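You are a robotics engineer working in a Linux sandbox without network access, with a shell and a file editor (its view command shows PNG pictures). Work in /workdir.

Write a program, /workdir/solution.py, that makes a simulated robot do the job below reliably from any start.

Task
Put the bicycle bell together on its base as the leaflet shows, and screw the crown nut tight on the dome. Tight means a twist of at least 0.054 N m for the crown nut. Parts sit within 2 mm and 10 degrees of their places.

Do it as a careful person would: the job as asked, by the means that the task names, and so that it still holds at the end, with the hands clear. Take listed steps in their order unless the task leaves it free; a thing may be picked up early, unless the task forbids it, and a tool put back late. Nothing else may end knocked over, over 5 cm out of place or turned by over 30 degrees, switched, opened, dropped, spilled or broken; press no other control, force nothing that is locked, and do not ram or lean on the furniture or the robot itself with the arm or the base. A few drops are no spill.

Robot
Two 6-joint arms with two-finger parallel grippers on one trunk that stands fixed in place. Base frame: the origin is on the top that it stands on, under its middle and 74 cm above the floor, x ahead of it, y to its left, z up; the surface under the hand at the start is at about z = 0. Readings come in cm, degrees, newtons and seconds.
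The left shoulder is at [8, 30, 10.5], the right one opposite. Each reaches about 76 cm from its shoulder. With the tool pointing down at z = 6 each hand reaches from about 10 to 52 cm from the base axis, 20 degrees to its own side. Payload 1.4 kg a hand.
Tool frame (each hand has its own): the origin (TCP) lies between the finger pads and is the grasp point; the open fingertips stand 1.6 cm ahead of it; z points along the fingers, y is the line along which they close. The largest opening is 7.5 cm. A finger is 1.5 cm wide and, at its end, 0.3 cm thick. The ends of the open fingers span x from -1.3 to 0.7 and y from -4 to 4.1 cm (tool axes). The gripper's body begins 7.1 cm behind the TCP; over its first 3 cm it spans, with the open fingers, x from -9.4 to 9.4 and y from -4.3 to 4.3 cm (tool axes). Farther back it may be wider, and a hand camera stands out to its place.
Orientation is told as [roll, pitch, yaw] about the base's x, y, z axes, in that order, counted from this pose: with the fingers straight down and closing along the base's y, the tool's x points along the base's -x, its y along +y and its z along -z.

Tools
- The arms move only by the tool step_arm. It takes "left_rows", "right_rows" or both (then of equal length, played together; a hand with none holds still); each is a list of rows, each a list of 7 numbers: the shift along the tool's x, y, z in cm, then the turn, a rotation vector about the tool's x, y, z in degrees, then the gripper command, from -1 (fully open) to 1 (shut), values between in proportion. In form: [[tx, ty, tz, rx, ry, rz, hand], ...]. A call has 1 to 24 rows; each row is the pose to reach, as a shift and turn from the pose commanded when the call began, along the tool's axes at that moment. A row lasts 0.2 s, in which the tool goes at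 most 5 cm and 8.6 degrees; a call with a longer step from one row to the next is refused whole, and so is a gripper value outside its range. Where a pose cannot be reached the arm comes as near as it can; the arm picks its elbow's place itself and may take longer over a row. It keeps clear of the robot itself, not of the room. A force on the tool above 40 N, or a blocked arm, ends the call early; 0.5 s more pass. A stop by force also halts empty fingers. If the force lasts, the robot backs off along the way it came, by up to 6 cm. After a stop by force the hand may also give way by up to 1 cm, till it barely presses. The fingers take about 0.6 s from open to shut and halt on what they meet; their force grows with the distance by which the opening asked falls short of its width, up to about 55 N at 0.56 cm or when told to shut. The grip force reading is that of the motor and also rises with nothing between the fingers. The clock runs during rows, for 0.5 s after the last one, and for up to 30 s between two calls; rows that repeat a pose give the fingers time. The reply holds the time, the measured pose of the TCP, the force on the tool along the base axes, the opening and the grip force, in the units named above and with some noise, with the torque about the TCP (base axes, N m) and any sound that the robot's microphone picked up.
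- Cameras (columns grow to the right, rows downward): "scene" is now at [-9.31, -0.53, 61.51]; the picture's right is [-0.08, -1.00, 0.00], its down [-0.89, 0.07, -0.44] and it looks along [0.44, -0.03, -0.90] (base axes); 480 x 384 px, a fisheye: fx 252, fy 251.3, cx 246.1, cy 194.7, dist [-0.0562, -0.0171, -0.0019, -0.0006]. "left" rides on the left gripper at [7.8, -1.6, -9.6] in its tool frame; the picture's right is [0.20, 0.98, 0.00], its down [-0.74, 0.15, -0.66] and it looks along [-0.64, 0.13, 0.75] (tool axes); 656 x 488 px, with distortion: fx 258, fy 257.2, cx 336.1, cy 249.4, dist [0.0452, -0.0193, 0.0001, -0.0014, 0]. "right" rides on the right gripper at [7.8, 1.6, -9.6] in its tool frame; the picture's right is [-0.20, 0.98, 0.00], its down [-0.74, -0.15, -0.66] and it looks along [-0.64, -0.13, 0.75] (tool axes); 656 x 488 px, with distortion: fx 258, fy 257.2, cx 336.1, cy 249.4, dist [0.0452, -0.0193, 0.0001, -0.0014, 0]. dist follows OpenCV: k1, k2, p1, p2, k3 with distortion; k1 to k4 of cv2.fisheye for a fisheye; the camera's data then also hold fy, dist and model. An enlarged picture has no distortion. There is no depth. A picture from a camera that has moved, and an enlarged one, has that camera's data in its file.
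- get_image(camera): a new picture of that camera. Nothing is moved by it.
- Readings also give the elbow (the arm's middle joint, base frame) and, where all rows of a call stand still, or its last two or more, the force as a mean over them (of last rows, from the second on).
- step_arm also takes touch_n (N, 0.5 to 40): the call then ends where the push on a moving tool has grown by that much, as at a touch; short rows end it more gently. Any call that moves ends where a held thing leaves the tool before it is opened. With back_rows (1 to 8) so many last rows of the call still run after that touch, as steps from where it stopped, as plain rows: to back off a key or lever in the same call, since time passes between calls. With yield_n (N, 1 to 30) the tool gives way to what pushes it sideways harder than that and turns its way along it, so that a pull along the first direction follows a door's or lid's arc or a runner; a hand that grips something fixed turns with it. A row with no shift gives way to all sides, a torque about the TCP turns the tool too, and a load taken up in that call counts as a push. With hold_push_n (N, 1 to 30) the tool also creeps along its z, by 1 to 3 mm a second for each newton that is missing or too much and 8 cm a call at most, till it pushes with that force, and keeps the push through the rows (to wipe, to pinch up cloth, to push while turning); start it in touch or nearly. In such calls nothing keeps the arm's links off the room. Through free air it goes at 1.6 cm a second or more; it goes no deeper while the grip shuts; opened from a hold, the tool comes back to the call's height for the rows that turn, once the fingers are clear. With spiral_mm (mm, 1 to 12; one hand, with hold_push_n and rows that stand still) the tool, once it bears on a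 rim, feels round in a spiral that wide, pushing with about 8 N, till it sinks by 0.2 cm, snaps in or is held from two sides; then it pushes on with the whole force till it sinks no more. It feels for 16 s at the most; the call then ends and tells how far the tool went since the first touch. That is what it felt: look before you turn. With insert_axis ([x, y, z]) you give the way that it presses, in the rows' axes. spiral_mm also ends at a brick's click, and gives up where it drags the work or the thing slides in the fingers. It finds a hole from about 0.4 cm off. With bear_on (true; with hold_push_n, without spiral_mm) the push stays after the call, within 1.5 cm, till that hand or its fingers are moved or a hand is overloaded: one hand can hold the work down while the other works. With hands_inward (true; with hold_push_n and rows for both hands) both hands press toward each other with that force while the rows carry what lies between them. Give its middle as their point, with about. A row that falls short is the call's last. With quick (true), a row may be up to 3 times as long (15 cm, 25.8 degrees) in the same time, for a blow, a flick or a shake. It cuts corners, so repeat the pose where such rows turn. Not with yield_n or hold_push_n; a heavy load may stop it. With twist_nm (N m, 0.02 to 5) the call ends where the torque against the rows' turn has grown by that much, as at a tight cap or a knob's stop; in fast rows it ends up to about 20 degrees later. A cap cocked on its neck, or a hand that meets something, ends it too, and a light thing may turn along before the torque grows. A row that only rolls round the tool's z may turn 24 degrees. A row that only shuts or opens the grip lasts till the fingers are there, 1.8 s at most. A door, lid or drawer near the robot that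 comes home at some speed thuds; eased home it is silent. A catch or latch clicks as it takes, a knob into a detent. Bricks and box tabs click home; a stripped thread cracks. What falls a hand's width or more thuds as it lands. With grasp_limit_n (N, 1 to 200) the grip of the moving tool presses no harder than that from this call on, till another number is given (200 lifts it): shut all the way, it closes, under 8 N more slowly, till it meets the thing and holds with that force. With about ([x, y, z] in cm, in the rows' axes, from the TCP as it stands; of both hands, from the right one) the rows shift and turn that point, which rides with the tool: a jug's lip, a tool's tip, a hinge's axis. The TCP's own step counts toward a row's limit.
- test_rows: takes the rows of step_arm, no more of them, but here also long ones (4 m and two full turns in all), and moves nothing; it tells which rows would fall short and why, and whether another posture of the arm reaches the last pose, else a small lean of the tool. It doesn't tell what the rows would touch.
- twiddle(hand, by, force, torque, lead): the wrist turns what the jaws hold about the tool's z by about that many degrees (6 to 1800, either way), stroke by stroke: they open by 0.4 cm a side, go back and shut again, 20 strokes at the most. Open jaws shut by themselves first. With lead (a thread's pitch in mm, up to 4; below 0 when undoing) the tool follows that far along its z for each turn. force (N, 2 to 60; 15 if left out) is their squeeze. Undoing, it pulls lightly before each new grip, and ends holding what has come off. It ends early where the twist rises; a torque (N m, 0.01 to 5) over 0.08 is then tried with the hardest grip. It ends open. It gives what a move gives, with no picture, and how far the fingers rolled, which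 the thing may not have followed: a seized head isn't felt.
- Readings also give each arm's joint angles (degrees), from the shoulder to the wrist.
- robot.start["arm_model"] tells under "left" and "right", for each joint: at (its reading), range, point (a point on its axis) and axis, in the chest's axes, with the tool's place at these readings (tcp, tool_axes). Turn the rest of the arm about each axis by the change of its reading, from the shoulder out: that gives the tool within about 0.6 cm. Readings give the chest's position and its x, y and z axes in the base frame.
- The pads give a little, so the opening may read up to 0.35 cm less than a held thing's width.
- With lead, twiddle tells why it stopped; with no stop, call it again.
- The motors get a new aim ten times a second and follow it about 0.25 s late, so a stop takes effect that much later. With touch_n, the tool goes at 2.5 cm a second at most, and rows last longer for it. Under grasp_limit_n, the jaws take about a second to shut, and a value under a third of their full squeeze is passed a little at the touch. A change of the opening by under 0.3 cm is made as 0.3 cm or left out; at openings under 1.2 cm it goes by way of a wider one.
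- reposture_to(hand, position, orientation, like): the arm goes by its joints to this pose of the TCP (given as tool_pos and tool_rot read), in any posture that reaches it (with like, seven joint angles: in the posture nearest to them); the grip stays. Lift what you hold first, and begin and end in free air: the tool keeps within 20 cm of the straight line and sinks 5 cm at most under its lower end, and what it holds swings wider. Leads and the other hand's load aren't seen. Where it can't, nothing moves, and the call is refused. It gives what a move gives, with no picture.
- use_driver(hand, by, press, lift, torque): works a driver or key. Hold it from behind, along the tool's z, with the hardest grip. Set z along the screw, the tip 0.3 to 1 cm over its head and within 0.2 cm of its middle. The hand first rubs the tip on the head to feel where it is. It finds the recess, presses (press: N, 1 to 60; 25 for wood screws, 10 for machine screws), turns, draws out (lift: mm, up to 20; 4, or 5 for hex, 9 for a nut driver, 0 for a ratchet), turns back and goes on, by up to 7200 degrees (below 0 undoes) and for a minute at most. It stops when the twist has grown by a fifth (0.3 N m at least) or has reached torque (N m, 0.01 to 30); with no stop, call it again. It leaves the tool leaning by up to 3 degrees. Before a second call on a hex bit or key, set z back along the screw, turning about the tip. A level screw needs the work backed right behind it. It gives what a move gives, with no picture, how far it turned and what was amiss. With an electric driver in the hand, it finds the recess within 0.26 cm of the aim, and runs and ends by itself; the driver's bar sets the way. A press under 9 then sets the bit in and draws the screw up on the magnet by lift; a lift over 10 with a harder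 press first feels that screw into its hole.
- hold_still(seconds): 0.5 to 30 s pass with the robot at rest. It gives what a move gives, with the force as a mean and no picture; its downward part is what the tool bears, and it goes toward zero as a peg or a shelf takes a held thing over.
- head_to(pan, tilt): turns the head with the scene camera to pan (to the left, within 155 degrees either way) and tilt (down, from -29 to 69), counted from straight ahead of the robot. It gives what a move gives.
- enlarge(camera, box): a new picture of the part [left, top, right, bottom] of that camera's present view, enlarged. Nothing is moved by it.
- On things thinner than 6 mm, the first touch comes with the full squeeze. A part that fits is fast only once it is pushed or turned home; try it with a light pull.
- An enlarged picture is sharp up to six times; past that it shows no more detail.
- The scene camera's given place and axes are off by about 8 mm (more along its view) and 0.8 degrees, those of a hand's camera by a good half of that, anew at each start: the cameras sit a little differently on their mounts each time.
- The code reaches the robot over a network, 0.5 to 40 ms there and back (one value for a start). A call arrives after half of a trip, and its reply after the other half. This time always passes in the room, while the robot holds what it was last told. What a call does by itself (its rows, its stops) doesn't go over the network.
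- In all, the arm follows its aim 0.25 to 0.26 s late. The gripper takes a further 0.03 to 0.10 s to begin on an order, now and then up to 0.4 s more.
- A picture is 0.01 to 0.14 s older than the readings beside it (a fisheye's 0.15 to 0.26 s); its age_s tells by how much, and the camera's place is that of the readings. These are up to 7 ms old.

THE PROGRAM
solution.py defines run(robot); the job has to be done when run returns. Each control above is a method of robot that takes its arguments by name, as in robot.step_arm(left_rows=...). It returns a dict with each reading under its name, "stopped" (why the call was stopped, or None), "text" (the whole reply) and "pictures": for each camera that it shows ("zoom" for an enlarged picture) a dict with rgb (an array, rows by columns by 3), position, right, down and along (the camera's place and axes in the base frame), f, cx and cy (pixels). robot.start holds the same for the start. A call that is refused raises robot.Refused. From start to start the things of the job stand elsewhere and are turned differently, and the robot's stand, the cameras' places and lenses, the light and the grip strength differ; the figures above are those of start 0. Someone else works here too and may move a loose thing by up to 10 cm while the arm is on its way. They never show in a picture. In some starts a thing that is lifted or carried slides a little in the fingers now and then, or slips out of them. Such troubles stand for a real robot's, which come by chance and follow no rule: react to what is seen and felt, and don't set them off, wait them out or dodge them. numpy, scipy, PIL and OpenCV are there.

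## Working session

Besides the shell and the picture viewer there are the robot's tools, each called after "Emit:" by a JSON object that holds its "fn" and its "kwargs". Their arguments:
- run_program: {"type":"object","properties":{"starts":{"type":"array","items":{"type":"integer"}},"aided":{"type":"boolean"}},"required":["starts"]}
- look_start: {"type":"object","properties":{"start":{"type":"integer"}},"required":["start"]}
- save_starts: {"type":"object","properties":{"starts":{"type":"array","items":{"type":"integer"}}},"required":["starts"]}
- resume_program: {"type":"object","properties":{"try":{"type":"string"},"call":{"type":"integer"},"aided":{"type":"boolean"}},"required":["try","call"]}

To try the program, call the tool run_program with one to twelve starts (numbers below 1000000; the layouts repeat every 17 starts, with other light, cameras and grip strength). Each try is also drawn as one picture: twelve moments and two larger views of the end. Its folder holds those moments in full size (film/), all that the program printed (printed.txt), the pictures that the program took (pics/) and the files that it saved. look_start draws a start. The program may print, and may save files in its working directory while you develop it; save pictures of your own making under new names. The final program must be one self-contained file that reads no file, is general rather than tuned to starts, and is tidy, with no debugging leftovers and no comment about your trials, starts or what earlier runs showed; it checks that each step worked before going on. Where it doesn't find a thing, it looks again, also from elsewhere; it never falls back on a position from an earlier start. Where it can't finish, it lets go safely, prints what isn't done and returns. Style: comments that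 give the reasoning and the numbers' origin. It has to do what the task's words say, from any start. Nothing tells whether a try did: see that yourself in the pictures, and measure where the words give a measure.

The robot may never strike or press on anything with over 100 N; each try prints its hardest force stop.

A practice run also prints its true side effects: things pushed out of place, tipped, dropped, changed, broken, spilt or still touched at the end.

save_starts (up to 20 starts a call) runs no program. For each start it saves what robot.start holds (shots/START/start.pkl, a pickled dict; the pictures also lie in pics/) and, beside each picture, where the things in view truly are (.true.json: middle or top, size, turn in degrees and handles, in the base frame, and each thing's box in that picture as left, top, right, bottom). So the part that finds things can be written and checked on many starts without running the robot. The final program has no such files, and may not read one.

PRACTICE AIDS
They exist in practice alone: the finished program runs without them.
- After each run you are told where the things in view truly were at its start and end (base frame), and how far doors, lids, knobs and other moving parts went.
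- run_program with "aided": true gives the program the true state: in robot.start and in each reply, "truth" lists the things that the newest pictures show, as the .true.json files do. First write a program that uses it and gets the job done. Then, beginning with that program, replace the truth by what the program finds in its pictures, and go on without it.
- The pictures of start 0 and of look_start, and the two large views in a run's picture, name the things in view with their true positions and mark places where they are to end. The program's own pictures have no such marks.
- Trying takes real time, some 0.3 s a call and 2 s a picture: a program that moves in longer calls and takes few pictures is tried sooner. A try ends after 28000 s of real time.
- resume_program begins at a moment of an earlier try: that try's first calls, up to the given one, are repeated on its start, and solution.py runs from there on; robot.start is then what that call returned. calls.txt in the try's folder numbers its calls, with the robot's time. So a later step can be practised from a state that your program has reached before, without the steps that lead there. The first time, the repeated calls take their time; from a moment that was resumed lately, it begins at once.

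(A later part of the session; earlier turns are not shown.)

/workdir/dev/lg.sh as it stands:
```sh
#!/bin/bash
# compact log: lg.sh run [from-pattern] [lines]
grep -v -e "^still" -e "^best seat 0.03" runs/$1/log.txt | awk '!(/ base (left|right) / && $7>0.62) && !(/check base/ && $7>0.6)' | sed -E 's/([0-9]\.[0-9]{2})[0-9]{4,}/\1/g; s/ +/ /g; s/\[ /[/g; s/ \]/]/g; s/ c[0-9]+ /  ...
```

Emit:
{"fn": "run_program", "kwargs": {"starts": [136,137,139,141,143,144,145,146,147,149,151,152]}}

```text
start 136: the program ran to its end; ended at 1110 s after 835 calls; force stops 0; side effects: none; picture: runs/026_start136/film.png
truly, at the start (base frame, cm): thumb lever middle [38.7, 11.5, 2.2], turned -90.0 degrees; rotor arm middle [22.1, -1.4, 1.0], turned -146.0 degrees; bell dome middle [34.1, -20.1, 1.7], turned -92.0 degrees; crown nut middle [42.3, -5.4, 1.4], turned 138.0 degrees; bell leaflet middle [57.9, 7.7, 13.3], turned -85.0 degrees; bell base middle [33.0, -2.0, 5.7], turned -90.0 degrees; bell board middle [33.0, -2.0, 1.0], turned -90.0 degrees
truly, at the end (base frame, cm): thumb lever middle [30.8, -2.0, 7.6], turned -91.0 degrees; bell dome middle [33.0, -2.0, 8.6], turned 169.0 degrees; crown nut middle [33.0, -2.0, 10.2], turned 63.0 degrees; bell base middle [33.0, -2.0, 5.6], turned -90.0 degrees; bell board middle [33.0, -2.0, 1.0], turned -90.0 degrees; inner tube box middle [44.0, 75.0, -4.8], turned -97.0 degrees
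At the first striker ring: the left hand has no free way.
At the bell dome: the right hand has no free way.
The crown nut is tight: the wrist felt 0.08 N m.
The bell is put together.

start 137: the program ran to its end; ended at 1404 s after 1054 calls; force stops 0; side effects: none; picture: runs/026_start137/film.png
truly, at the start (base frame, cm): lever spring middle [35.7, -12.1, 1.2], turned 63.0 degrees; rotor arm middle [14.1, -6.1, 1.0], turned 70.0 degrees; bell dome middle [33.1, -24.3, 1.8], turned -106.0 degrees; bell leaflet middle [54.3, -9.0, 13.3], turned -81.0 degrees; bell base middle [28.0, -7.0, 5.7], turned -90.0 degrees; bell board middle [28.0, -7.0, 1.0], turned -90.0 degrees; inner tube box middle [39.0, 70.0, -4.8], turned -97.0 degrees
truly, at the end (base frame, cm): thumb lever middle [25.9, -6.9, 7.6], turned -90.0 degrees; bell dome middle [28.0, -6.9, 8.6], turned -116.0 degrees; crown nut middle [28.0, -6.9, 10.2], turned 106.0 degrees; bell base middle [28.0, -6.9, 5.6], turned -91.0 degrees; bell board middle [28.0, -7.0, 1.0], turned -90.0 degrees; inner tube box middle [39.0, 70.0, -4.8], turned -97.0 degrees; bell leaflet middle [54.3, -9.0, 13.3], turned -81.0 degrees
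At the double gear: the right hand stopped short (out of reach).
At the bell dome: the right hand has no free way.
At the crown nut: the nut doesn't take the thread.
The crown nut is tight: the wrist felt 0.11 N m.
The bell is put together.

start 139: the program ran to its end; ended at 1458 s after 1321 calls; force stops 0; side effects: none; picture: runs/026_start139/film.png
truly, at the start (base frame, cm): thumb lever middle [33.7, 11.5, 2.2], turned -90.0 degrees; rotor arm middle [15.6, -2.8, 1.0], turned 74.0 degrees; bell dome middle [28.8, -22.9, 1.1], turned -7.0 degrees; crown nut middle [35.3, 19.1, 0.5], turned -52.0 degrees; bell leaflet middle [52.4, 10.3, 13.3], turned -93.0 degrees; bell base middle [28.0, -2.0, 5.7], turned -90.0 degrees; bell board middle [28.0, -2.0, 1.0], turned -90.0 degrees
truly, at the end (base frame, cm): thumb lever middle [25.7, -2.1, 7.6], turned -90.0 degrees; bell dome middle [27.9, -2.0, 8.6], turned -1.0 degrees; crown nut middle [28.8, 17.7, 0.5], turned 147.0 degrees; bell base middle [27.9, -2.0, 5.6], turned -90.0 degrees; bell board middle [27.9, -2.0, 1.0], turned -90.0 degrees; bell leaflet middle [52.4, 10.3, 13.3], turned -93.0 degrees; inner tube box middle [39.0, 75.0, -4.8], turned -97.0 degrees
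At the lever spring: the left hand stopped short (stopped in row 4 (left hand): the held thing left the tool; the commanded pose is now the measured one).
At the keeper link: the keeper link doesn't go on.
At the crown nut: the left camera doesn't find the base where it was.
At the crown nut: the left camera doesn't find the base where it was.
At the crown nut: the left hand has no free way.
At the crown nut: the left camera doesn't find the base where it was.
Then: the left hand stopped short (stopped in row 16 (left hand): the held thing left the tool; the commanded pose is now the measured one).
At the crown nut: the left camera doesn't find the base where it was.
At the crown nut: the left camera doesn't find the base where it was.
At the crown nut: the left camera doesn't find the base where it was.
At the crown nut: the left hand has no free way.
At the crown nut: the left camera doesn't find the base where it was.
Not done, as the crown nut can't be put in. Not in place: crown nut.

start 141: the program ran to its end; ended at 1361 s after 1054 calls; force stops 0; side effects: none; picture: runs/026_start141/film.png
truly, at the start (base frame, cm): thumb lever middle [38.7, 1.5, 2.2], turned -90.0 degrees; rotor arm middle [22.0, -7.1, 1.0], turned -135.0 degrees; bell dome middle [31.0, -31.9, 1.1], turned 55.0 degrees; crown nut middle [36.1, 8.6, 0.5], turned -165.0 degrees; bell base middle [33.0, -12.0, 5.7], turned -90.0 degrees; bell board middle [33.0, -12.0, 1.0], turned -90.0 degrees; bell leaflet middle [58.8, -5.1, 13.3], turned -95.0 degrees; inner tube box middle [44.0, 65.0, -4.8], turned -97.0 degrees
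truly, at the end (base frame, cm): thumb lever middle [30.9, -12.0, 7.6], turned -91.0 degrees; bell dome middle [33.0, -12.0, 8.6], turned 79.0 degrees; crown nut middle [33.0, -12.0, 10.2], turned -51.0 degrees; bell base middle [33.0, -12.0, 5.6], turned -90.0 degrees; bell board middle [33.0, -12.0, 1.0], turned -90.0 degrees; inner tube box middle [44.0, 65.0, -4.8], turned -97.0 degrees; inner tube box middle [44.0, 74.5, -4.8], turned -90.0 degrees
At the lever spring: the lever spring doesn't sit in its place.
At the lever spring: the fingers missed the lever spring.
The crown nut is tight: the wrist felt 0.08 N m.
The bell is put together.

start 143: the program ran to its end; ended at 1170 s after 1012 calls; force stops 0; side effects: none; picture: runs/026_start143/film.png
truly, at the start (base frame, cm): thumb lever middle [38.7, 21.5, 2.2], turned -90.0 degrees; lever spring middle [35.2, 30.9, 0.3], turned 67.0 degrees; double gear middle [32.0, 21.5, 1.8], turned -90.0 degrees; keeper link middle [32.0, 16.5, 1.9], turned 0.0 degrees; rotor arm middle [18.1, 16.3, 1.0], turned -119.0 degrees; bell dome middle [34.0, -10.2, 1.7], turned -136.0 degrees; crown nut middle [40.5, 12.0, 1.4], turned 30.0 degrees; bell leaflet middle [57.6, 13.5, 13.3], turned -90.0 degrees; bell base middle [33.0, 8.0, 5.7], turned -90.0 degrees; bell board middle [33.0, 8.0, 1.0], turned -90.0 degrees
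truly, at the end (base frame, cm): thumb lever middle [30.9, 8.0, 7.6], turned -90.0 degrees; lever spring middle [33.1, 9.2, 7.7], turned 9.0 degrees; double gear middle [33.3, 6.6, 7.4], turned -109.0 degrees; keeper link middle [32.5, 7.3, 7.9], turned -41.0 degrees; bell dome middle [33.0, 8.0, 8.6], turned -15.0 degrees; crown nut middle [33.0, 8.0, 10.2], turned -146.0 degrees; bell base middle [33.0, 8.0, 5.6], turned -90.0 degrees; bell board middle [33.0, 8.0, 1.0], turned -90.0 degrees; bell leaflet middle [57.6, 13.5, 13.3], turned -90.0 degrees
At the lever spring: the left hand stopped short (stopped in row 2 (left hand): the held thing left the tool; the commanded pose is now the measured one).
At the lever spring: the fingers missed the lever spring.
At the keeper link: the left hand has no free way.
The crown nut is tight: the wrist felt 0.07 N m.
The bell is put together.

start 144: the program ran to its end; ended at 981 s after 766 calls; force stops 0; side effects: none; picture: runs/026_start144/film.png
truly, at the start (base frame, cm): thumb lever middle [28.7, 1.5, 2.2], turned -90.0 degrees; rotor arm middle [16.4, -12.9, 1.9], turned -117.0 degrees; bell dome middle [23.8, -30.5, 1.6], turned 77.0 degrees; bell base middle [23.0, -12.0, 5.7], turned -90.0 degrees; bell board middle [23.0, -12.0, 1.0], turned -90.0 degrees; bell leaflet middle [48.2, -2.2, 13.3], turned -93.0 degrees; inner tube box middle [34.0, 65.0, -4.8], turned -97.0 degrees
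truly, at the end (base frame, cm): thumb lever middle [20.8, -12.0, 7.6], turned -90.0 degrees; bell dome middle [23.0, -12.0, 8.6], turned 169.0 degrees; crown nut middle [23.0, -12.0, 10.2], turned -58.0 degrees; bell base middle [23.0, -12.0, 5.6], turned -90.0 degrees; bell board middle [23.0, -12.0, 1.0], turned -90.0 degrees; inner tube box middle [34.0, 65.0, -4.8], turned -97.0 degrees; bell leaflet middle [48.2, -2.2, 13.3], turned -93.0 degrees
At the lever spring: the lever spring isn't where it was seen.
The crown nut is tight: the wrist felt 0.09 N m.
The bell is put together.

start 145: the program ran to its end; ended at 1956 s after 941 calls; force stops 1, the hardest at 48 N; side effects: none; picture: runs/026_start145/film.png
truly, at the start (base frame, cm): thumb lever middle [33.7, 6.5, 2.2], turned -90.0 degrees; lever spring middle [38.8, 7.7, 0.3], turned 74.0 degrees; rotor arm middle [20.7, -10.2, 1.9], turned -64.0 degrees; bell dome middle [29.2, -17.8, 2.0], turned 12.0 degrees; crown nut middle [36.3, -29.8, 0.5], turned -20.0 degrees; bell leaflet middle [52.8, -11.4, 13.3], turned -87.0 degrees; bell base middle [28.0, -7.0, 5.7], turned -90.0 degrees; bell board middle [28.0, -7.0, 1.0], turned -90.0 degrees; inner tube box middle [39.0, 70.0, -4.8], turned -97.0 degrees
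truly, at the end (base frame, cm): thumb lever middle [25.9, -7.0, 7.6], turned -90.0 degrees; lever spring middle [38.7, 7.5, 0.3], turned 80.0 degrees; rotor arm middle [20.8, -10.1, 1.9], turned -64.0 degrees; striker ring middle [21.9, -15.4, 1.9], turned -90.0 degrees; striker ring middle [21.9, -20.4, 1.9], turned -90.0 degrees; bell dome middle [29.3, -17.8, 2.0], turned 12.0 degrees; bell base middle [28.1, -7.0, 5.7], turned -90.0 degrees; bell board middle [28.1, -7.0, 1.0], turned -90.0 degrees; inner tube box middle [39.0, 70.0, -4.8], turned -97.0 degrees; bell leaflet middle [52.8, -11.4, 13.3], turned -87.0 degrees
At the lever spring: the fingers don't get around the lever spring.
At the lever spring: the lever spring isn't where it was seen.
At the lever spring: the left hand stopped short (stopped in row 2 (left hand): the force on the tool passed its limit at 48 N (the readings are from after the stop); the commanded pose is now the measured one).
At the lever spring: the fingers missed the lever spring.
At the lever spring: no hand can take the lever spring as it lies.
At the lever spring: the lever spring isn't to be found.
Not done, as the lever spring can't be put in. Not in place: lever spring, double gear, keeper link, rotor arm, first striker ring, second striker ring, bell dome, crown nut.

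start 146: the program ran to its end; ended at 1293 s after 835 calls; force stops 0; side effects: none; picture: runs/026_start146/film.png
truly, at the start (base frame, cm): lever spring middle [38.8, -17.6, 0.9], turned 148.0 degrees; rotor arm middle [14.6, 4.5, 1.0], turned 157.0 degrees; bell dome middle [31.8, -29.8, 1.1], turned -12.0 degrees; bell leaflet middle [51.8, -12.6, 13.3], turned -93.0 degrees; bell base middle [28.0, -7.0, 5.7], turned -90.0 degrees; bell board middle [28.0, -7.0, 1.0], turned -90.0 degrees; inner tube box middle [39.0, 70.0, -4.8], turned -97.0 degrees
truly, at the end (base frame, cm): thumb lever middle [25.7, -7.1, 7.6], turned -91.0 degrees; lever spring middle [28.1, 16.7, 0.3], turned -174.0 degrees; rotor arm middle [14.6, 4.5, 1.0], turned 157.0 degrees; striker ring middle [21.6, -20.5, 1.9], turned -90.0 degrees; bell dome middle [31.8, -29.8, 1.1], turned -12.0 degrees; bell base middle [27.9, -7.1, 5.7], turned -90.0 degrees; bell board middle [27.9, -7.1, 1.0], turned -90.0 degrees; inner tube box middle [39.0, 70.0, -4.8], turned -97.0 degrees; bell leaflet middle [51.8, -12.6, 13.3], turned -93.0 degrees
At the lever spring: no hand can take the lever spring as it lies.
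At the lever spring: no hand can take the lever spring as it lies.
At the lever spring: the fingers don't get around the lever spring.
At the lever spring: the fingers don't get around the lever spring.
At the lever spring: the lever spring isn't in the fingers as it was.
Not done, as the lever spring can't be put in. Not in place: lever spring, double gear, keeper link, rotor arm, first striker ring, second striker ring, bell dome, crown nut.

start 147: the program ran to its end; ended at 1784 s after 1177 calls; force stops 0; side effects: none; picture: runs/026_start147/film.png
truly, at the start (base frame, cm): thumb lever middle [38.7, 16.5, 2.2], turned -90.0 degrees; lever spring middle [36.8, -14.9, 0.8], turned 104.0 degrees; double gear middle [32.0, 16.5, 1.8], turned -90.0 degrees; rotor arm middle [19.2, 5.6, 1.0], turned -121.0 degrees; bell dome middle [38.5, -8.5, 2.0], turned -90.0 degrees; crown nut middle [32.2, 24.9, 0.5], turned 154.0 degrees; bell base middle [33.0, 3.0, 5.7], turned -90.0 degrees; bell board middle [33.0, 3.0, 1.0], turned -90.0 degrees; bell leaflet middle [58.4, -0.1, 13.3], turned -79.0 degrees
truly, at the end (base frame, cm): thumb lever middle [31.0, 3.1, 7.6], turned -93.0 degrees; double gear middle [33.4, 1.7, 7.4], turned 110.0 degrees; bell dome middle [33.1, 3.1, 8.6], turned -52.0 degrees; crown nut middle [33.1, 3.1, 10.2], turned -35.0 degrees; bell base middle [33.1, 3.1, 5.6], turned -90.0 degrees; bell board middle [33.1, 3.0, 1.0], turned -90.0 degrees
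At the keeper link: the left hand has no free way.
At the bell dome: the right camera doesn't find the base where it was.
At the crown nut: the crown nut isn't where it was seen.
At the crown nut: the left hand stopped short (out of reach).
Then: the left hand can't reach [33.3  2.8 10.6].
Then: the left hand can't reach [33.3  2.8 10.6].
Then: the left hand can't reach [33.3  2.8 10.6].
At the crown nut: the left hand stopped short (out of reach).
Then: the left hand can't reach [33.4  2.9 10.6].
Then: the left hand can't reach [33.4  2.9 10.6].
Then: the left hand can't reach [33.4  2.9 10.6].
The crown nut is tight: the wrist felt 0.14 N m.
The bell is put together.

start 149: the program ran to its end; ended at 1693 s after 1147 calls; force stops 0; side effects: none; picture: runs/026_start149/film.png
truly, at the start (base frame, cm): thumb lever middle [38.7, 11.5, 2.2], turned -90.0 degrees; lever spring middle [31.8, 17.2, 0.3], turned 1.0 degrees; double gear middle [32.0, 11.5, 1.8], turned -90.0 degrees; rotor arm middle [20.2, -1.7, 1.0], turned 3.0 degrees; bell dome middle [32.9, -13.0, 2.0], turned 65.0 degrees; crown nut middle [44.0, 8.2, 0.7], turned 91.0 degrees; bell leaflet middle [58.1, -8.0, 13.3], turned -88.0 degrees; bell base middle [33.0, -2.0, 5.7], turned -90.0 degrees; bell board middle [33.0, -2.0, 1.0], turned -90.0 degrees
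truly, at the end (base frame, cm): thumb lever middle [30.9, -2.0, 7.6], turned -90.0 degrees; lever spring middle [33.1, -0.8, 7.7], turned 8.0 degrees; double gear middle [33.3, -3.4, 7.4], turned 140.0 degrees; striker ring middle [26.8, -15.5, 1.9], turned -90.0 degrees; bell dome middle [38.6, -12.4, 2.0], turned 64.0 degrees; crown nut middle [44.0, 8.2, 0.7], turned 91.0 degrees; bell base middle [33.0, -2.0, 5.7], turned -90.0 degrees; bell board middle [33.0, -2.0, 1.0], turned -90.0 degrees; inner tube box middle [44.0, 75.0, -4.8], turned -97.0 degrees
At the thumb lever: the left hand stopped short (stopped in row 4 (left hand): the held thing left the tool; the commanded pose is now the measured one).
At the first striker ring: the first striker ring isn't where it was seen.
At the first striker ring: no hand can take the first striker ring as it lies.
At the first striker ring: the left hand has no free way.
At the second striker ring: the second striker ring isn't where it was seen.
At the second striker ring: the second striker ring isn't where it was seen.
At the second striker ring: the second striker ring isn't where it was seen.
At the second striker ring: the second striker ring isn't to be found.
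At the second striker ring: the second striker ring isn't where it was seen.
Not done, as the second striker ring can't be put in. Not in place: second striker ring, bell dome, crown nut.

start 151: the program ran to its end; ended at 1261 s after 1005 calls; force stops 0; side effects: none; picture: runs/026_start151/film.png
truly, at the start (base frame, cm): thumb lever middle [38.7, 21.5, 2.2], turned -90.0 degrees; lever spring middle [38.1, 29.7, 0.3], turned 142.0 degrees; double gear middle [32.0, 21.5, 1.8], turned -90.0 degrees; keeper link middle [32.0, 16.5, 1.9], turned 0.0 degrees; rotor arm middle [19.6, 19.8, 1.0], turned 62.0 degrees; bell dome middle [38.1, -13.5, 1.1], turned 87.0 degrees; bell base middle [33.0, 8.0, 5.7], turned -90.0 degrees; bell board middle [33.0, 8.0, 1.0], turned -90.0 degrees; bell leaflet middle [57.8, 0.9, 13.3], turned -90.0 degrees
truly, at the end (base frame, cm): thumb lever middle [30.9, 8.1, 7.6], turned -92.0 degrees; lever spring middle [33.2, 9.2, 7.7], turned -172.0 degrees; double gear middle [33.3, 6.7, 7.4], turned -168.0 degrees; keeper link middle [32.5, 7.4, 7.9], turned -42.0 degrees; bell dome middle [33.0, 8.1, 8.6], turned 173.0 degrees; crown nut middle [33.0, 8.1, 10.2], turned -4.0 degrees; bell base middle [33.0, 8.1, 5.6], turned -91.0 degrees; bell board middle [33.0, 8.0, 1.0], turned -90.0 degrees
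At the keeper link: the left hand has no free way.
The crown nut is tight: the wrist felt 0.11 N m.
The bell is put together.

start 152: the program ran to its end; ended at 1152 s after 857 calls; force stops 0; side effects: none; picture: runs/026_start152/film.png
truly, at the start (base frame, cm): thumb lever middle [28.7, 16.5, 2.2], turned -90.0 degrees; rotor arm middle [6.8, -4.6, 1.0], turned -90.0 degrees; bell dome middle [28.0, -20.0, 1.1], turned -133.0 degrees; crown nut middle [32.0, -8.6, 1.4], turned -66.0 degrees; bell leaflet middle [45.0, -3.0, 13.3], turned -91.0 degrees; bell base middle [23.0, 3.0, 5.7], turned -90.0 degrees; bell board middle [23.0, 3.0, 1.0], turned -90.0 degrees
truly, at the end (base frame, cm): thumb lever middle [20.8, 2.9, 7.6], turned -91.0 degrees; bell dome middle [23.0, 3.0, 8.6], turned 179.0 degrees; crown nut middle [22.9, 3.0, 10.2], turned -170.0 degrees; bell base middle [22.9, 3.0, 5.6], turned -90.0 degrees; bell board middle [23.0, 3.0, 1.0], turned -90.0 degrees; bell leaflet middle [45.0, -3.0, 13.3], turned -91.0 degrees
At the rotor arm: the rotor arm can't go in as it is held.
The crown nut is tight: the wrist felt 0.08 N m.
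The bell is put together.
```

```bash
cd /workdir; ls; wc -l src/*.py; cat dev/lc.sh; cat dev/x3.py; ls runs | tail -15
```

```text
__pycache__
dev
fk
fk_0.txt
fk_10.txt
fk_11.txt
fk_13.txt
fk_14.txt
fk_16.txt
fk_4.txt
fk_8.txt
mont.py
pics
runs
shots
solution.py
src
start0
v.png
   229 src/10_geom.py
   123 src/20_shapes.py
    91 src/25_parts.py
   271 src/30_vision.py
   138 src/35_find.py
   256 src/40_arm.py
   140 src/50_room.py
   199 src/55_plan.py
   459 src/58_place.py
   444 src/60_job.py
  2350 total
#!/bin/bash
# more compact: no base lines, no repeated stops
W=${W:-165} dev/lg.sh $1 "$2" 2000 | grep -v -e "^#.* base \(left\|right\) sup 0.[6-9]" -e "scan bell dome" -e "^EARLIER" | awk '!(/^stopped/ && p ~ /^stopped/){print} {p=$0}' | head -${3:-80}
import pickle,time
np.set_printoptions(precision=2,suppress=True,linewidth=200)
LOGF=open('log.txt','w'); NN=[0]; SIGHTS=open('sights.pkl','wb'); TRAIL=[]
def log(*a): print(*a,file=LOGF,flush=True)
def bgr(pic,gamma=.7): return np.clip((pic.rgb/255)**gamma*255,0,255).astype(np.uint8)[:,:,::-1].copy()
def rpy_of(T): return Rotation.from_matrix(T[:3,:3]@FINGERS_DOWN).as_euler('xyz',degrees=True).round(0)
_read=Arm.read
def _read2(self,reply):
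    _read(self,reply); TRAIL.append((self.side,self.angles.copy(),reply.get('time_s',0)))
    if 'sound' in reply['text']: log('SOUND',[l for l in reply['text'].split('\n') if 'sound' in l])
Arm.read=_read2
def note(*w):
    if len(w)>2 and isinstance(w[2],Fit):
        f=w[2]; NN[0]+=1; log(f'#{NN[0]} t{TRAIL[-1][2]:.0f} c{time.process_time():.0f}',w[0],w[1],f'sup {f.support:.2f} n {f.count}',offset(w[3],f.T))
        if len(w)>7:
            a=w[7]; pickle.dump((a.side,a.angles,a.tool,f.T,w[3],f.covariance,f.support,TRAIL[:]),SIGHTS); SIGHTS.flush(); del TRAIL[:-1]
        if len(w)>4 and (w[0]!='base' or f.support<.6) and not (w[0]=='watch' and f.support>.7 and NN[0]%4):
            for k,pic in enumerate(w[4]):
                im=bgr(pic); P=visible_edges(pic,w[5],f.T,w[6],250)[2]
                for u in np.round(pic.pixels(apply(f.T,P))).astype(int): im[u[1],u[0]]=(0,255,0)
                cv2.imwrite(f'n{NN[0]:03d}_{k}.jpg',im,[1,90])
            pickle.dump(([(p.camera,p.f,p.centre,p.cast) for p in w[4]],w[1],f.T,w[3]),open(f'n{NN[0]:03d}.pkl','wb'))
    elif w[0]=='PLAN':
        h=w[2]; log('PLAN',w[1],h.arm.side,f'm{h.merit:.2f} sl{w[3]} pl{h.play:.1f}',h.start[:3,3],f't{tilt_of(h.start):.0f}',rpy_of(h.start@inv(h.held)),'TURN' if h.goal is None else rpy_of(h.goal@inv(h.held)),apply(inv(h.held),(0.06,0,TIP)))
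    elif w[0]=='stopped': log('stopped',[l for l in w[1].split('\n') if not l.startswith(('left_','right_','chest','head'))])
    elif w[0]=='oracle':
        if 'fall short' in w[1]: log('oracle',w[1].replace('\n','; ')[:400])
    elif w[0]=='lag':
        if norm(w[1][:3])>.4 or norm(w[1][3:])>1.5: log(*w)
    elif w[0]=='ribs': pass
    else: log(*w)
def truth(robot,name): return ([t for t in robot.start['truth'] if t['name']==name]+[None])[0]
023_start133
024_start14
025_start14
026_start136
026_start137
026_start139
026_start141
026_start143
026_start144
026_start145
026_start146
026_start147
026_start149
026_start151
026_start152
```

```bash
cd /workdir; cat src/60_job.py
```

```text
# ----------------------------------------------------------------------------------------------
# The job.
# ----------------------------------------------------------------------------------------------

class Job(Workplace):
    def __init__(self, robot):
        super().__init__(robot)
        self.hold = None  # the part that is in a hand
        self.tried = {part: [] for part in self.parts}  # the ways in which each part has been gone for
        self.mishaps = (Trouble, robot.Refused)

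    def seat_of(self, part):
        """Where the part belongs, given how those before it lie."""
        lever, spring, gear, link, rotor, ring, other_ring, dome, nut = self.parts
        if part is spring:
            hook = apply(inv(self.bell) @ self.places[lever], np.r_[LEVER_HOOK, 0])[:2]
            return self.bell @ level(*(hook + SPRING_PIN) / 2, 0.255, bearing(SPRING_PIN - hook))
        if part in (ring, other_ring):
            yaw = 90 + wrap(yaw_of(inv(self.bell) @ self.places[rotor]) - 90, 180)
            return self.bell @ level(0, 0, ROTOR_DECK, yaw) @ level(RING_PIN if part is ring else -RING_PIN, 0, 0)
        return self.bell @ {lever: level(*LEVER_PIN, 0), gear: level(*GEAR_PIN, 0),
                            link: level(*(LEVER_PIN + GEAR_PIN) / 2, 0.6, bearing(GEAR_PIN - LEVER_PIN)),
                            rotor: level(0, 0, 0, 90), dome: level(0, 0, DOME_SEAT), nut: level(0, 0, NUT_SEAT)}[part]

    def misses(self, part, T):
        """From each of the part's holes to where it belongs."""
        return apply(part.like(self.seat_of(part), T), part.holes) - apply(T, part.holes)

    def seated(self, part, T):
        """The task allows 2 mm and 10 degrees; a little is kept in hand for the errors of measuring."""
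        seat = part.like(self.seat_of(part), T)
        return norm(apply(T, part.dots) - apply(seat, part.dots), axis=1).max() < 0.17 and norm(offset(seat, T)[3:]) < 7

    def engaged(self, part, T):
        """Whether the pins are in the part's holes."""
        miss = self.misses(part, T)
        return norm(miss[:, :2], axis=1).max() < 0.15 and -miss[:, 2].min() < part.rise - 0.07 and tilt_of(T) < 12 + part.roll

    # ---- taking and leaving

    def examine(self, arm, part, T, radius):
        """The part's pose, within `radius` of T, as the hand that is about to take it sees it."""
        middle = apply(T, part.middle)
        if self.in_cup(middle):
            fit = self.watch(arm, part, T, min(radius, 0.3))
        else:
            picture = arm.look(middle, 0.6 * part.size + radius)
            screens = self.screens(middle, part) + BASE.at(self.bell)

            def fitted(turns, give):
                guesses = [swung(T, middle, turn) for turn in turns]
                return search([picture], part.solid, guesses, flat(radius), (radius, radius, 0.3, give, give, 3), screens)[0]

            leans = norm(lean_of(part, T)) > 3
            fit = fitted(np.outer((0, -4, 4) if radius > 1 else (0,), UP), 2.0 if leans else 0.1)
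            if leans or fit.support < 0.7:
                other = fitted(at_height(np.r_[circle(6, n=6), circle(12, n=6)], 0), 5.0)
                fit = other if other.support > fit.support + 0.03 else fit
            note("part", part.name, fit, T, [picture], part.solid, screens)
        if fit.support < 0.5:
            raise Trouble(f"the {part.name} isn't where it was seen")
        return part.like(fit.T, T)

    def reach_for(self, hold, height):
        """Brings the open fingers around the part, from that height, looking after each step."""
        arm, part = hold.arm, hold.part
        for step in range(9):
            arm.settle(shifted(hold.tool, height * UP), TIP * UP, 0.04 + 0.1 * height)
            hold.found_at(self.examine(arm, part, hold.start, 0.6))
            self.set_place(part, hold.start)
            miss = apply(hold.tool, TIP * UP) - apply(arm.tool, TIP * UP)
            if height == 0 and norm(miss) < 0.09 + 0.02 * step:
                return
            if norm(miss[:2]) < 0.2:
                height = 0.0
        raise Trouble(f"the fingers don't get around the {part.name}")

    def way_in(self, picks):
        """The best hold with which the part goes straight from where it lies to its seat, or None."""
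        part = picks.part
        # The nut has to be held along its axis, to be turned by the wrist.
        usable = part.grips[:, 2, 2] < -0.999 if part is self.parts[-1] else True
        return picks.for_goal(shifted(self.seat_of(part), part.drop * UP), part.rise - part.drop + 0.3, usable)

    def choose(self, part, T):
        """The best hold for the part. Only where there is no other may the fingers come close to things, or brush them."""
        for play, slack in ((TAKE_PLAY, 0.0), (0.4, 0.08), (0.4, 0.25)):
            picks = Picks(self.room, self.arms, part, T, play, slack)
            for way in self.tried[part]:
                picks.shun(*way)
            hold = self.way_in(picks) or picks.for_turning()
            if hold:
                note("PLAN", part.name, hold, slack)
                return hold
        self.tried[part].clear()
        raise Trouble(f"no hand can take the {part.name} as it lies")

    def approach(self, part, T):
        """Brings a hand to 3 cm above its hold on the part, and gives that hold."""
        for _ in range(4):
            hold = self.choose(part, T)
            arm = hold.arm
            try:
                self.park(self.other(arm))
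                arm.open_to(hold.width + hold.play)
                self.travel(arm, within_reach(arm, shifted(hold.tool, 3 * UP)))
                reached = not arm.shortfall([arm.aim_for(hold.tool)])
            except NoWay:
                reached = False
            self.tried[part].append((arm, hold.tool, not reached))
            if reached:
                return hold
        raise Trouble(f"no hand gets to the {part.name}")

    def take(self, hold):
        arm, part = hold.arm, hold.part
        if self.in_cup(hold.start[:3, 3]):
            self.stand_by(self.other(arm), apply(hold.start, part.dots[::9]), hold.tool, part)
        hold.found_at(self.examine(arm, part, hold.start, 1.5))
        self.reach_for(hold, 1.0)
        planned, hold.held = hold.held, inv(arm.tool) @ hold.start
        # The fingers bring the part to their middle as they shut.
        hold.held[1, 3] += (apply(planned, part.middle) - apply(hold.held, part.middle))[1]
        arm.grasp(CARRY_FORCE)
        note("grasped", arm.width, hold.width, offset(planned, inv(arm.tool) @ hold.start))
        if not hold.firm:
            raise Trouble(f"the fingers missed the {part.name}")
        self.hold = hold

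    def withdraw(self, arm):
        """Lifts the hand straight up: by 1.5 cm, and near the base until what it holds is above the post."""
        low = apply(arm.tool, TIP * UP)
        if self.hold and self.hold.arm is arm:
            low[2] = min(low[2], apply(self.hold.place, self.hold.part.dots)[:, 2].min())
        rise = max(1.5, self.bell[2, 3] + POST_TOP + 0.6 - low[2] if self.in_cup(low) else 0.0)
        arm.play(arm.path([within_reach(arm, shifted(arm.tool, h * UP)) for h in np.linspace(0, rise, 4)[1:]], pace=0.8))

    def let_go(self):
        hold, self.hold = self.hold, None
        self.set_place(hold.part, hold.place)
        hold.arm.open_to(hold.width + RELEASE_PLAY)
        self.withdraw(hold.arm)

    def lay_down(self):
        """Lays the held part on a free spot, if possible so that it can go in from there; else back where it was."""
        hold = self.hold
        arm, part = hold.arm, hold.part
        self.park(self.other(arm))
        tools = put_downs(self.room, hold)

        def handy(tool):
            T = tool @ hold.held
            return tilt_of(T) < 26 and self.way_in(Picks(self.room, self.arms, part, swung(T, T[:3, 3], lean_of(part, T))))

        for tool in (*islice(filter(handy, tools[:12]), 2), *tools[:12:3], shifted(hold.tool, 0.1 * UP)):
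            try:
                self.travel(arm, within_reach(arm, shifted(tool, 1.5 * UP)), hold)
            except NoWay:
                continue
            note("lay down", part.name, tool[:3, 3], tilt_of(tool @ hold.held))
            arm.settle(tool, TIP * UP, 0.1, pace=0.5)
            self.let_go()
            return
        raise Trouble(f"there is no place to lay the {part.name} down")

    # ---- putting a part in

    def check_hold(self, first=False):
        """Measures anew how the part sits in the fingers; tells how far its holes are from where they belong."""
        hold = self.hold
        arm, part = hold.arm, hold.part
        if not hold.firm:
            raise Trouble(f"the {part.name} has slipped")
        fit = self.watch(arm, part, hold.place, *((0.4, 3.0) if first else (0.2, 0.0)))
        if first or fit.support < 0.62:
            # It may have slid in the fingers.
            wider = self.watch(arm, part, hold.place, 1.0, 28.0, fit.pictures)
            fit = wider if wider.support > fit.support + 0.05 else fit
        if fit.support < 0.42:
            raise Trouble(f"the {part.name} isn't in the fingers as it was")
        note("   at", self.misses(part, fit.T).mean(0), tilt_of(fit.T), "in hand", offset(hold.place, fit.T), "lag", arm.reading[:3, 3] - arm.aim[:3, 3], arm.force, arm.width)
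        hold.held = inv(arm.tool) @ fit.T
        return self.misses(part, fit.T)

    def best_seat(self):
        """The pose at its seat that suits the part as it is now held, and how far above that it is let go; or None."""
        hold = self.hold
        arm, part = hold.arm, hold.part
        seat = part.like(self.seat_of(part), hold.place)
        yaws = range(-45, 46, 15) if part.round and not self.engaged(part, hold.place) else [0]
        rolls = np.unique(np.linspace(-part.roll, part.roll, 5))
        seats = np.array([seat @ pose(turn=(roll, 0, yaw)) for roll, yaw in product(rolls, yaws)])
        costs = np.array([0.05 * norm(offset(hold.place, T)[3:]) + 0.08 * tilt_of(T) for T in seats])
        # Let go with the pins 0.2 cm into its holes, it still slides home.
        drops = np.arange(part.drop, max(part.rise - 0.2, part.drop + 0.01), 0.12)
        for slack in (0.03, 0.15):
            merits = np.array([rate_tools(self.room, arm, part, shifted(seats, drop * UP) @ inv(hold.held),
                                          np.full(len(seats), hold.width), RELEASE_PLAY, part.rise - drop + 0.3,
                                          MOST_LEAN + 10, slack) - costs - 1.5 * drop for drop in drops])
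            if merits.max() > -np.inf:
                i, k = np.unravel_index(merits.argmax(), merits.shape)
                note("best seat", slack, drops[i], offset(seat, seats[k])[3:], norm(offset(hold.place, seats[k])[3:]))
                return seats[k], drops[i]
        return None

    def line_up(self, seat, miss):
        """Brings the part's holes to just above the pins; it comes down only while it is on course."""
        hold = self.hold
        arm, part = hold.arm, hold.part
        ready = part.rise + 0.12 + 0.006 * tilt_of(seat)
        for step in range(10):
            height, aside = -miss[:, 2].mean(), norm(miss[:, :2], axis=1).max()
            if height < ready + 0.2 and aside < 0.04 + 0.006 * step and angle_between(hold.place[:3, 2], seat[:3, 2]) < 2:
                break
            height = max(ready, height - (1.8 if aside < 0.3 else 0.0))
            tool = shifted(seat, height * UP) @ inv(hold.held)
            arm.settle(tool, apply(hold.held, part.holes.mean(0)), 0.025 + 0.1 * (height - ready))
            miss = self.check_hold()
        return miss

    def lower(self, seat, miss, height):
        """Lowers the part to that height above its seat, rubbing it round if it sticks. Tells how far off it ends."""
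        hold = self.hold
        for radius in (0, 0, 0.1, 0.17):
            turn = rotvec(hold.part.like(seat, hold.place) @ inv(hold.place))
            hold.arm.nudge(miss.mean(0) + height * UP, turn * (norm(turn) > 1.2), apply(hold.place, hold.part.holes.mean(0)), pace=0.3)
            if radius:
                aim = hold.arm.aim
                hold.arm.play([shifted(aim, np.r_[step, 0]) for step in circle(radius, n=9, span=(0, 360))] + [aim] * 2)
            miss = self.check_hold()
            if -miss[:, 2].min() < height + 0.1:
                break
        return miss

    def insert(self):
        """Brings the held part onto its pins, and down them as far as the fingers have room."""
        hold = self.hold
        arm, part = hold.arm, hold.part
        is_nut = part is self.parts[-1]
        if not self.engaged(part, hold.place):
            self.withdraw(arm)
            over = shifted(hold.goal, (self.bell[2, 3] + POST_TOP + 0.6 - hold.goal[2, 3]) * UP)
            self.travel(arm, within_reach(arm, over @ inv(hold.held)), hold)
            targets = apply(shifted(hold.goal, part.rise * UP), part.dots[::9])
            self.stand_by(self.other(arm), targets, hold.goal @ inv(hold.held), part, 220.0 if is_nut else 20.0)
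        miss = self.check_hold(first=True)
        for _ in range(4):
            if self.engaged(part, hold.place):
                break
            seat, drop = self.best_seat() or (None, None)
            if seat is None:
                raise Trouble(f"the {part.name} can't go in as it is held")
            miss = self.lower(seat, self.line_up(seat, miss), max(drop, part.rise - 0.3))
        # The nut meets the thread as soon as it is over the post's tip.
        if not self.engaged(part, hold.place) and not (is_nut and -miss[0, 2] < part.rise + 0.03):
            raise Trouble(f"the {part.name} doesn't go on")
        seat, drop = self.best_seat() or (None, None)
        while seat is not None and not is_nut:
            height = max(drop, -miss[:, 2].mean() - 0.6)
            miss = self.lower(seat, miss, min(height, -miss[:, 2].mean()))
            if height == drop or -miss[:, 2].min() > height + 0.1:
                break

    def confirm(self, arm, part):
        """Checks that the part sits as it should, and that those before it still do."""
        seat = part.like(self.seat_of(part), self.places[part])
        fit = self.watch(arm, part, seat, 0.35, 4.0)
        if fit.support < 0.6:
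            wider = self.watch(arm, part, seat, 1.0, 21.0, fit.pictures)
            fit = wider if wider.support > fit.support + 0.05 else fit
        self.set_place(part, fit.T)
        note("FINAL", part.name, offset(seat, fit.T), fit.support)
        if fit.support < 0.45 or not self.seated(part, fit.T):
            raise Trouble(f"the {part.name} doesn't sit in its place")
        self.fitted.append(part)
        if part in self.parts[-2:]:
            return  # The dome hides the others.
        for earlier in self.fitted[:-1]:
            T = self.places[earlier]
            check = self.watch(arm, earlier, T, 0.15, 5.0, fit.pictures)
            # Too little may show to tell. Where enough does, a part in its place has 0.65 and more of its edges borne out.
            if check.count > 150 and check.support > 0.65:
                self.set_place(earlier, check.T)
                note("EARLIER", earlier.name, offset(earlier.like(self.seat_of(earlier), check.T), check.T), check.support)
            if check.count > 150 and check.support < 0.35 or not self.seated(earlier, self.places[earlier]):
                note("UNSEATED", earlier.name)
                self.fitted.remove(earlier)

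    # ---- the nut

    def twist(self, arm):
        """The torque against a turn that tightens. Single readings scatter by 0.02 N m, hence the mean."""
        twists = []
        for _ in range(5):
            arm.read(self.robot.hold_still(seconds=0.5))
            twists.append(arm.twist)
        return np.mean(twists)

    def reach_for_nut(self, hold, height):
        """Centres the open fingers, at the roll that they have, on the nut, which stands that far above its seat."""
        hold.held = pose((0.06, 0, TIP + 0.25), FINGERS_DOWN)
        hold.start = hold.part.like(shifted(self.seat_of(hold.part), height * UP), hold.place)
        self.reach_for(hold, 0.0)

    def run_down(self, hold):
        """Spins the nut down its thread of 0.7 mm pitch, two turns at a time, until it bears on the dome."""
        arm, nut = hold.arm, hold.part
        height, idle = -self.misses(nut, hold.place)[0, 2], 0
        while idle < 3:
            reply = self.robot.twiddle(hand=arm.side, by=720, force=25, torque=0.08, lead=0.7)
            self.hold = None  # From the first stroke on it sits on the post, and the fingers end open.
            arm.read(reply)
            arm.aim, arm.opening = arm.reading, arm.width
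            fit = self.watch(arm, nut, shifted(self.seat_of(nut), max(height - 0.1, 0) * UP), 0.3, 4.0)
            before, height = height, -self.misses(nut, fit.T)[0, 2]
            note("twiddled", reply["text"][reply["text"].find("fingers rolled"):].replace("\n", "; "), "height", height, arm.angles[5], arm.width)
            if fit.support < 0.5 or not self.engaged(nut, fit.T):
                raise Trouble("the nut doesn't take the thread")
            if height < 0.06 and reply["stopped"]:
                return
            idle = idle + 1 if height > before - 0.03 else 0
            self.reach_for_nut(hold, height)
        if height > 0.1:
            raise Trouble("the nut doesn't go further down")

    def tighten(self, hold):
        """Turns the nut by small steps until the wrist feels clearly more than the 0.054 N m that are asked for."""
        arm, roll = hold.arm, pose(turn=6 * UP)
        for force in (38, 38, 55, 55):
            self.reach_for_nut(hold, 0.0)
            # The wrist needs 70 degrees of room to roll on. Its own friction is felt with the fingers still open.
            back = max(6.0, arm.angles[5] + 75 - arm.chain.limits[5, 1])
            arm.glide(arm.aim @ pose(turn=-back * UP))
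            self.reach_for_nut(hold, 0.0)
            arm.glide(arm.aim @ roll)
            friction = self.twist(arm)
            arm.grasp(force)
            if not hold.firm:
                raise Trouble("the fingers missed the nut")
            for _ in range(10):
                arm.glide(arm.aim @ roll, pace=1.0)
                twist = self.twist(arm) - friction
                note("twist", force, twist, friction, arm.angles[5])
                if twist > 0.072:
                    break
            arm.open_to(hold.width + TAKE_PLAY)
            if twist > 0.072:
                return twist
        raise Trouble("the nut doesn't come tight")

    # ---- all of it

    def fit(self, part):
        """One attempt to bring the part to its seat, or at least to where it can go in from."""
        self.review()
        T = self.locate(part)
        if self.seated(part, T) and part is not self.parts[-1]:
            self.fitted.append(part)
            return
        hold = self.approach(part, T)
        self.take(hold)
        if hold.goal is None:
            self.withdraw(hold.arm)
            self.lay_down()
            return
        self.insert()
        if part is self.parts[-1]:
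            self.run_down(hold)
            print(f"The crown nut is tight: the wrist felt {self.tighten(hold):.2f} N m.")
            self.withdraw(hold.arm)
        else:
            self.let_go()
        self.confirm(hold.arm, part)

    def recover(self):
        """Frees the hands after a mishap: a part that is still held is laid down, and the hands rise."""
        hold = self.hold
        if hold:
            # If the part has slipped out, the fingers now shut on nothing.
            hold.arm.grasp(CARRY_FORCE)
            hold.width = hold.arm.width + 0.1
            if hold.width < 0.2:
                self.hold = None
                self.forget(hold.part)
            elif self.engaged(hold.part, hold.place):
                self.let_go()
            else:
                self.withdraw(hold.arm)
                self.lay_down()
        for arm in self.arms:
            if arm.opening == 0:
                arm.open_to(arm.width + RELEASE_PLAY)
            if arm.tool[2, 3] < self.bell[2, 3] + POST_TOP + 2.5:
                self.withdraw(arm)

    def persist(self, step):
        """Tries a step up to three times; tells whether it worked."""
        for _ in range(3):
            try:
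                step()
                return True
            except self.mishaps as trouble:
                print(f"Then: {trouble}.")
        return False

    def assemble(self):
        attempts = dict.fromkeys(self.parts, 0)
        while len(self.fitted) < len(self.parts):
            part = next(part for part in self.parts if part not in self.fitted)
            attempts[part] += 1
            if attempts[part] > 9:
                raise Trouble(f"the {part.name} can't be put in")
            try:
                self.fit(part)
            except self.mishaps as trouble:
                print(f"At the {part.name}: {trouble}.")
                note("TROUBLE", part.name, trouble)
                if isinstance(trouble, Lost):
                    attempts[part] += 4  # A search of the whole table is made twice at the most.
                if not self.persist(self.recover) and self.hold:
                    raise Trouble(f"the {part.name} can't be laid down") from None

    def finish(self):
        """Leaves the hands empty and clear of the bell, as far as they get."""
        self.persist(self.recover)
        for arm in self.arms:
            self.persist(partial(self.park, arm))


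def run(robot):
    job = Job(robot)
    try:
        job.survey()
        job.assemble()
        print("The bell is put together.")
    except job.mishaps as trouble:
        missing = ", ".join(part.name for part in job.parts if part not in job.fitted)
        print(f"Not done, as {trouble}. Not in place: {missing}.")
    finally:
        # Until the leaflet has been found, the hands haven't moved.
        if job.leaflet is not None:
            job.finish()
```

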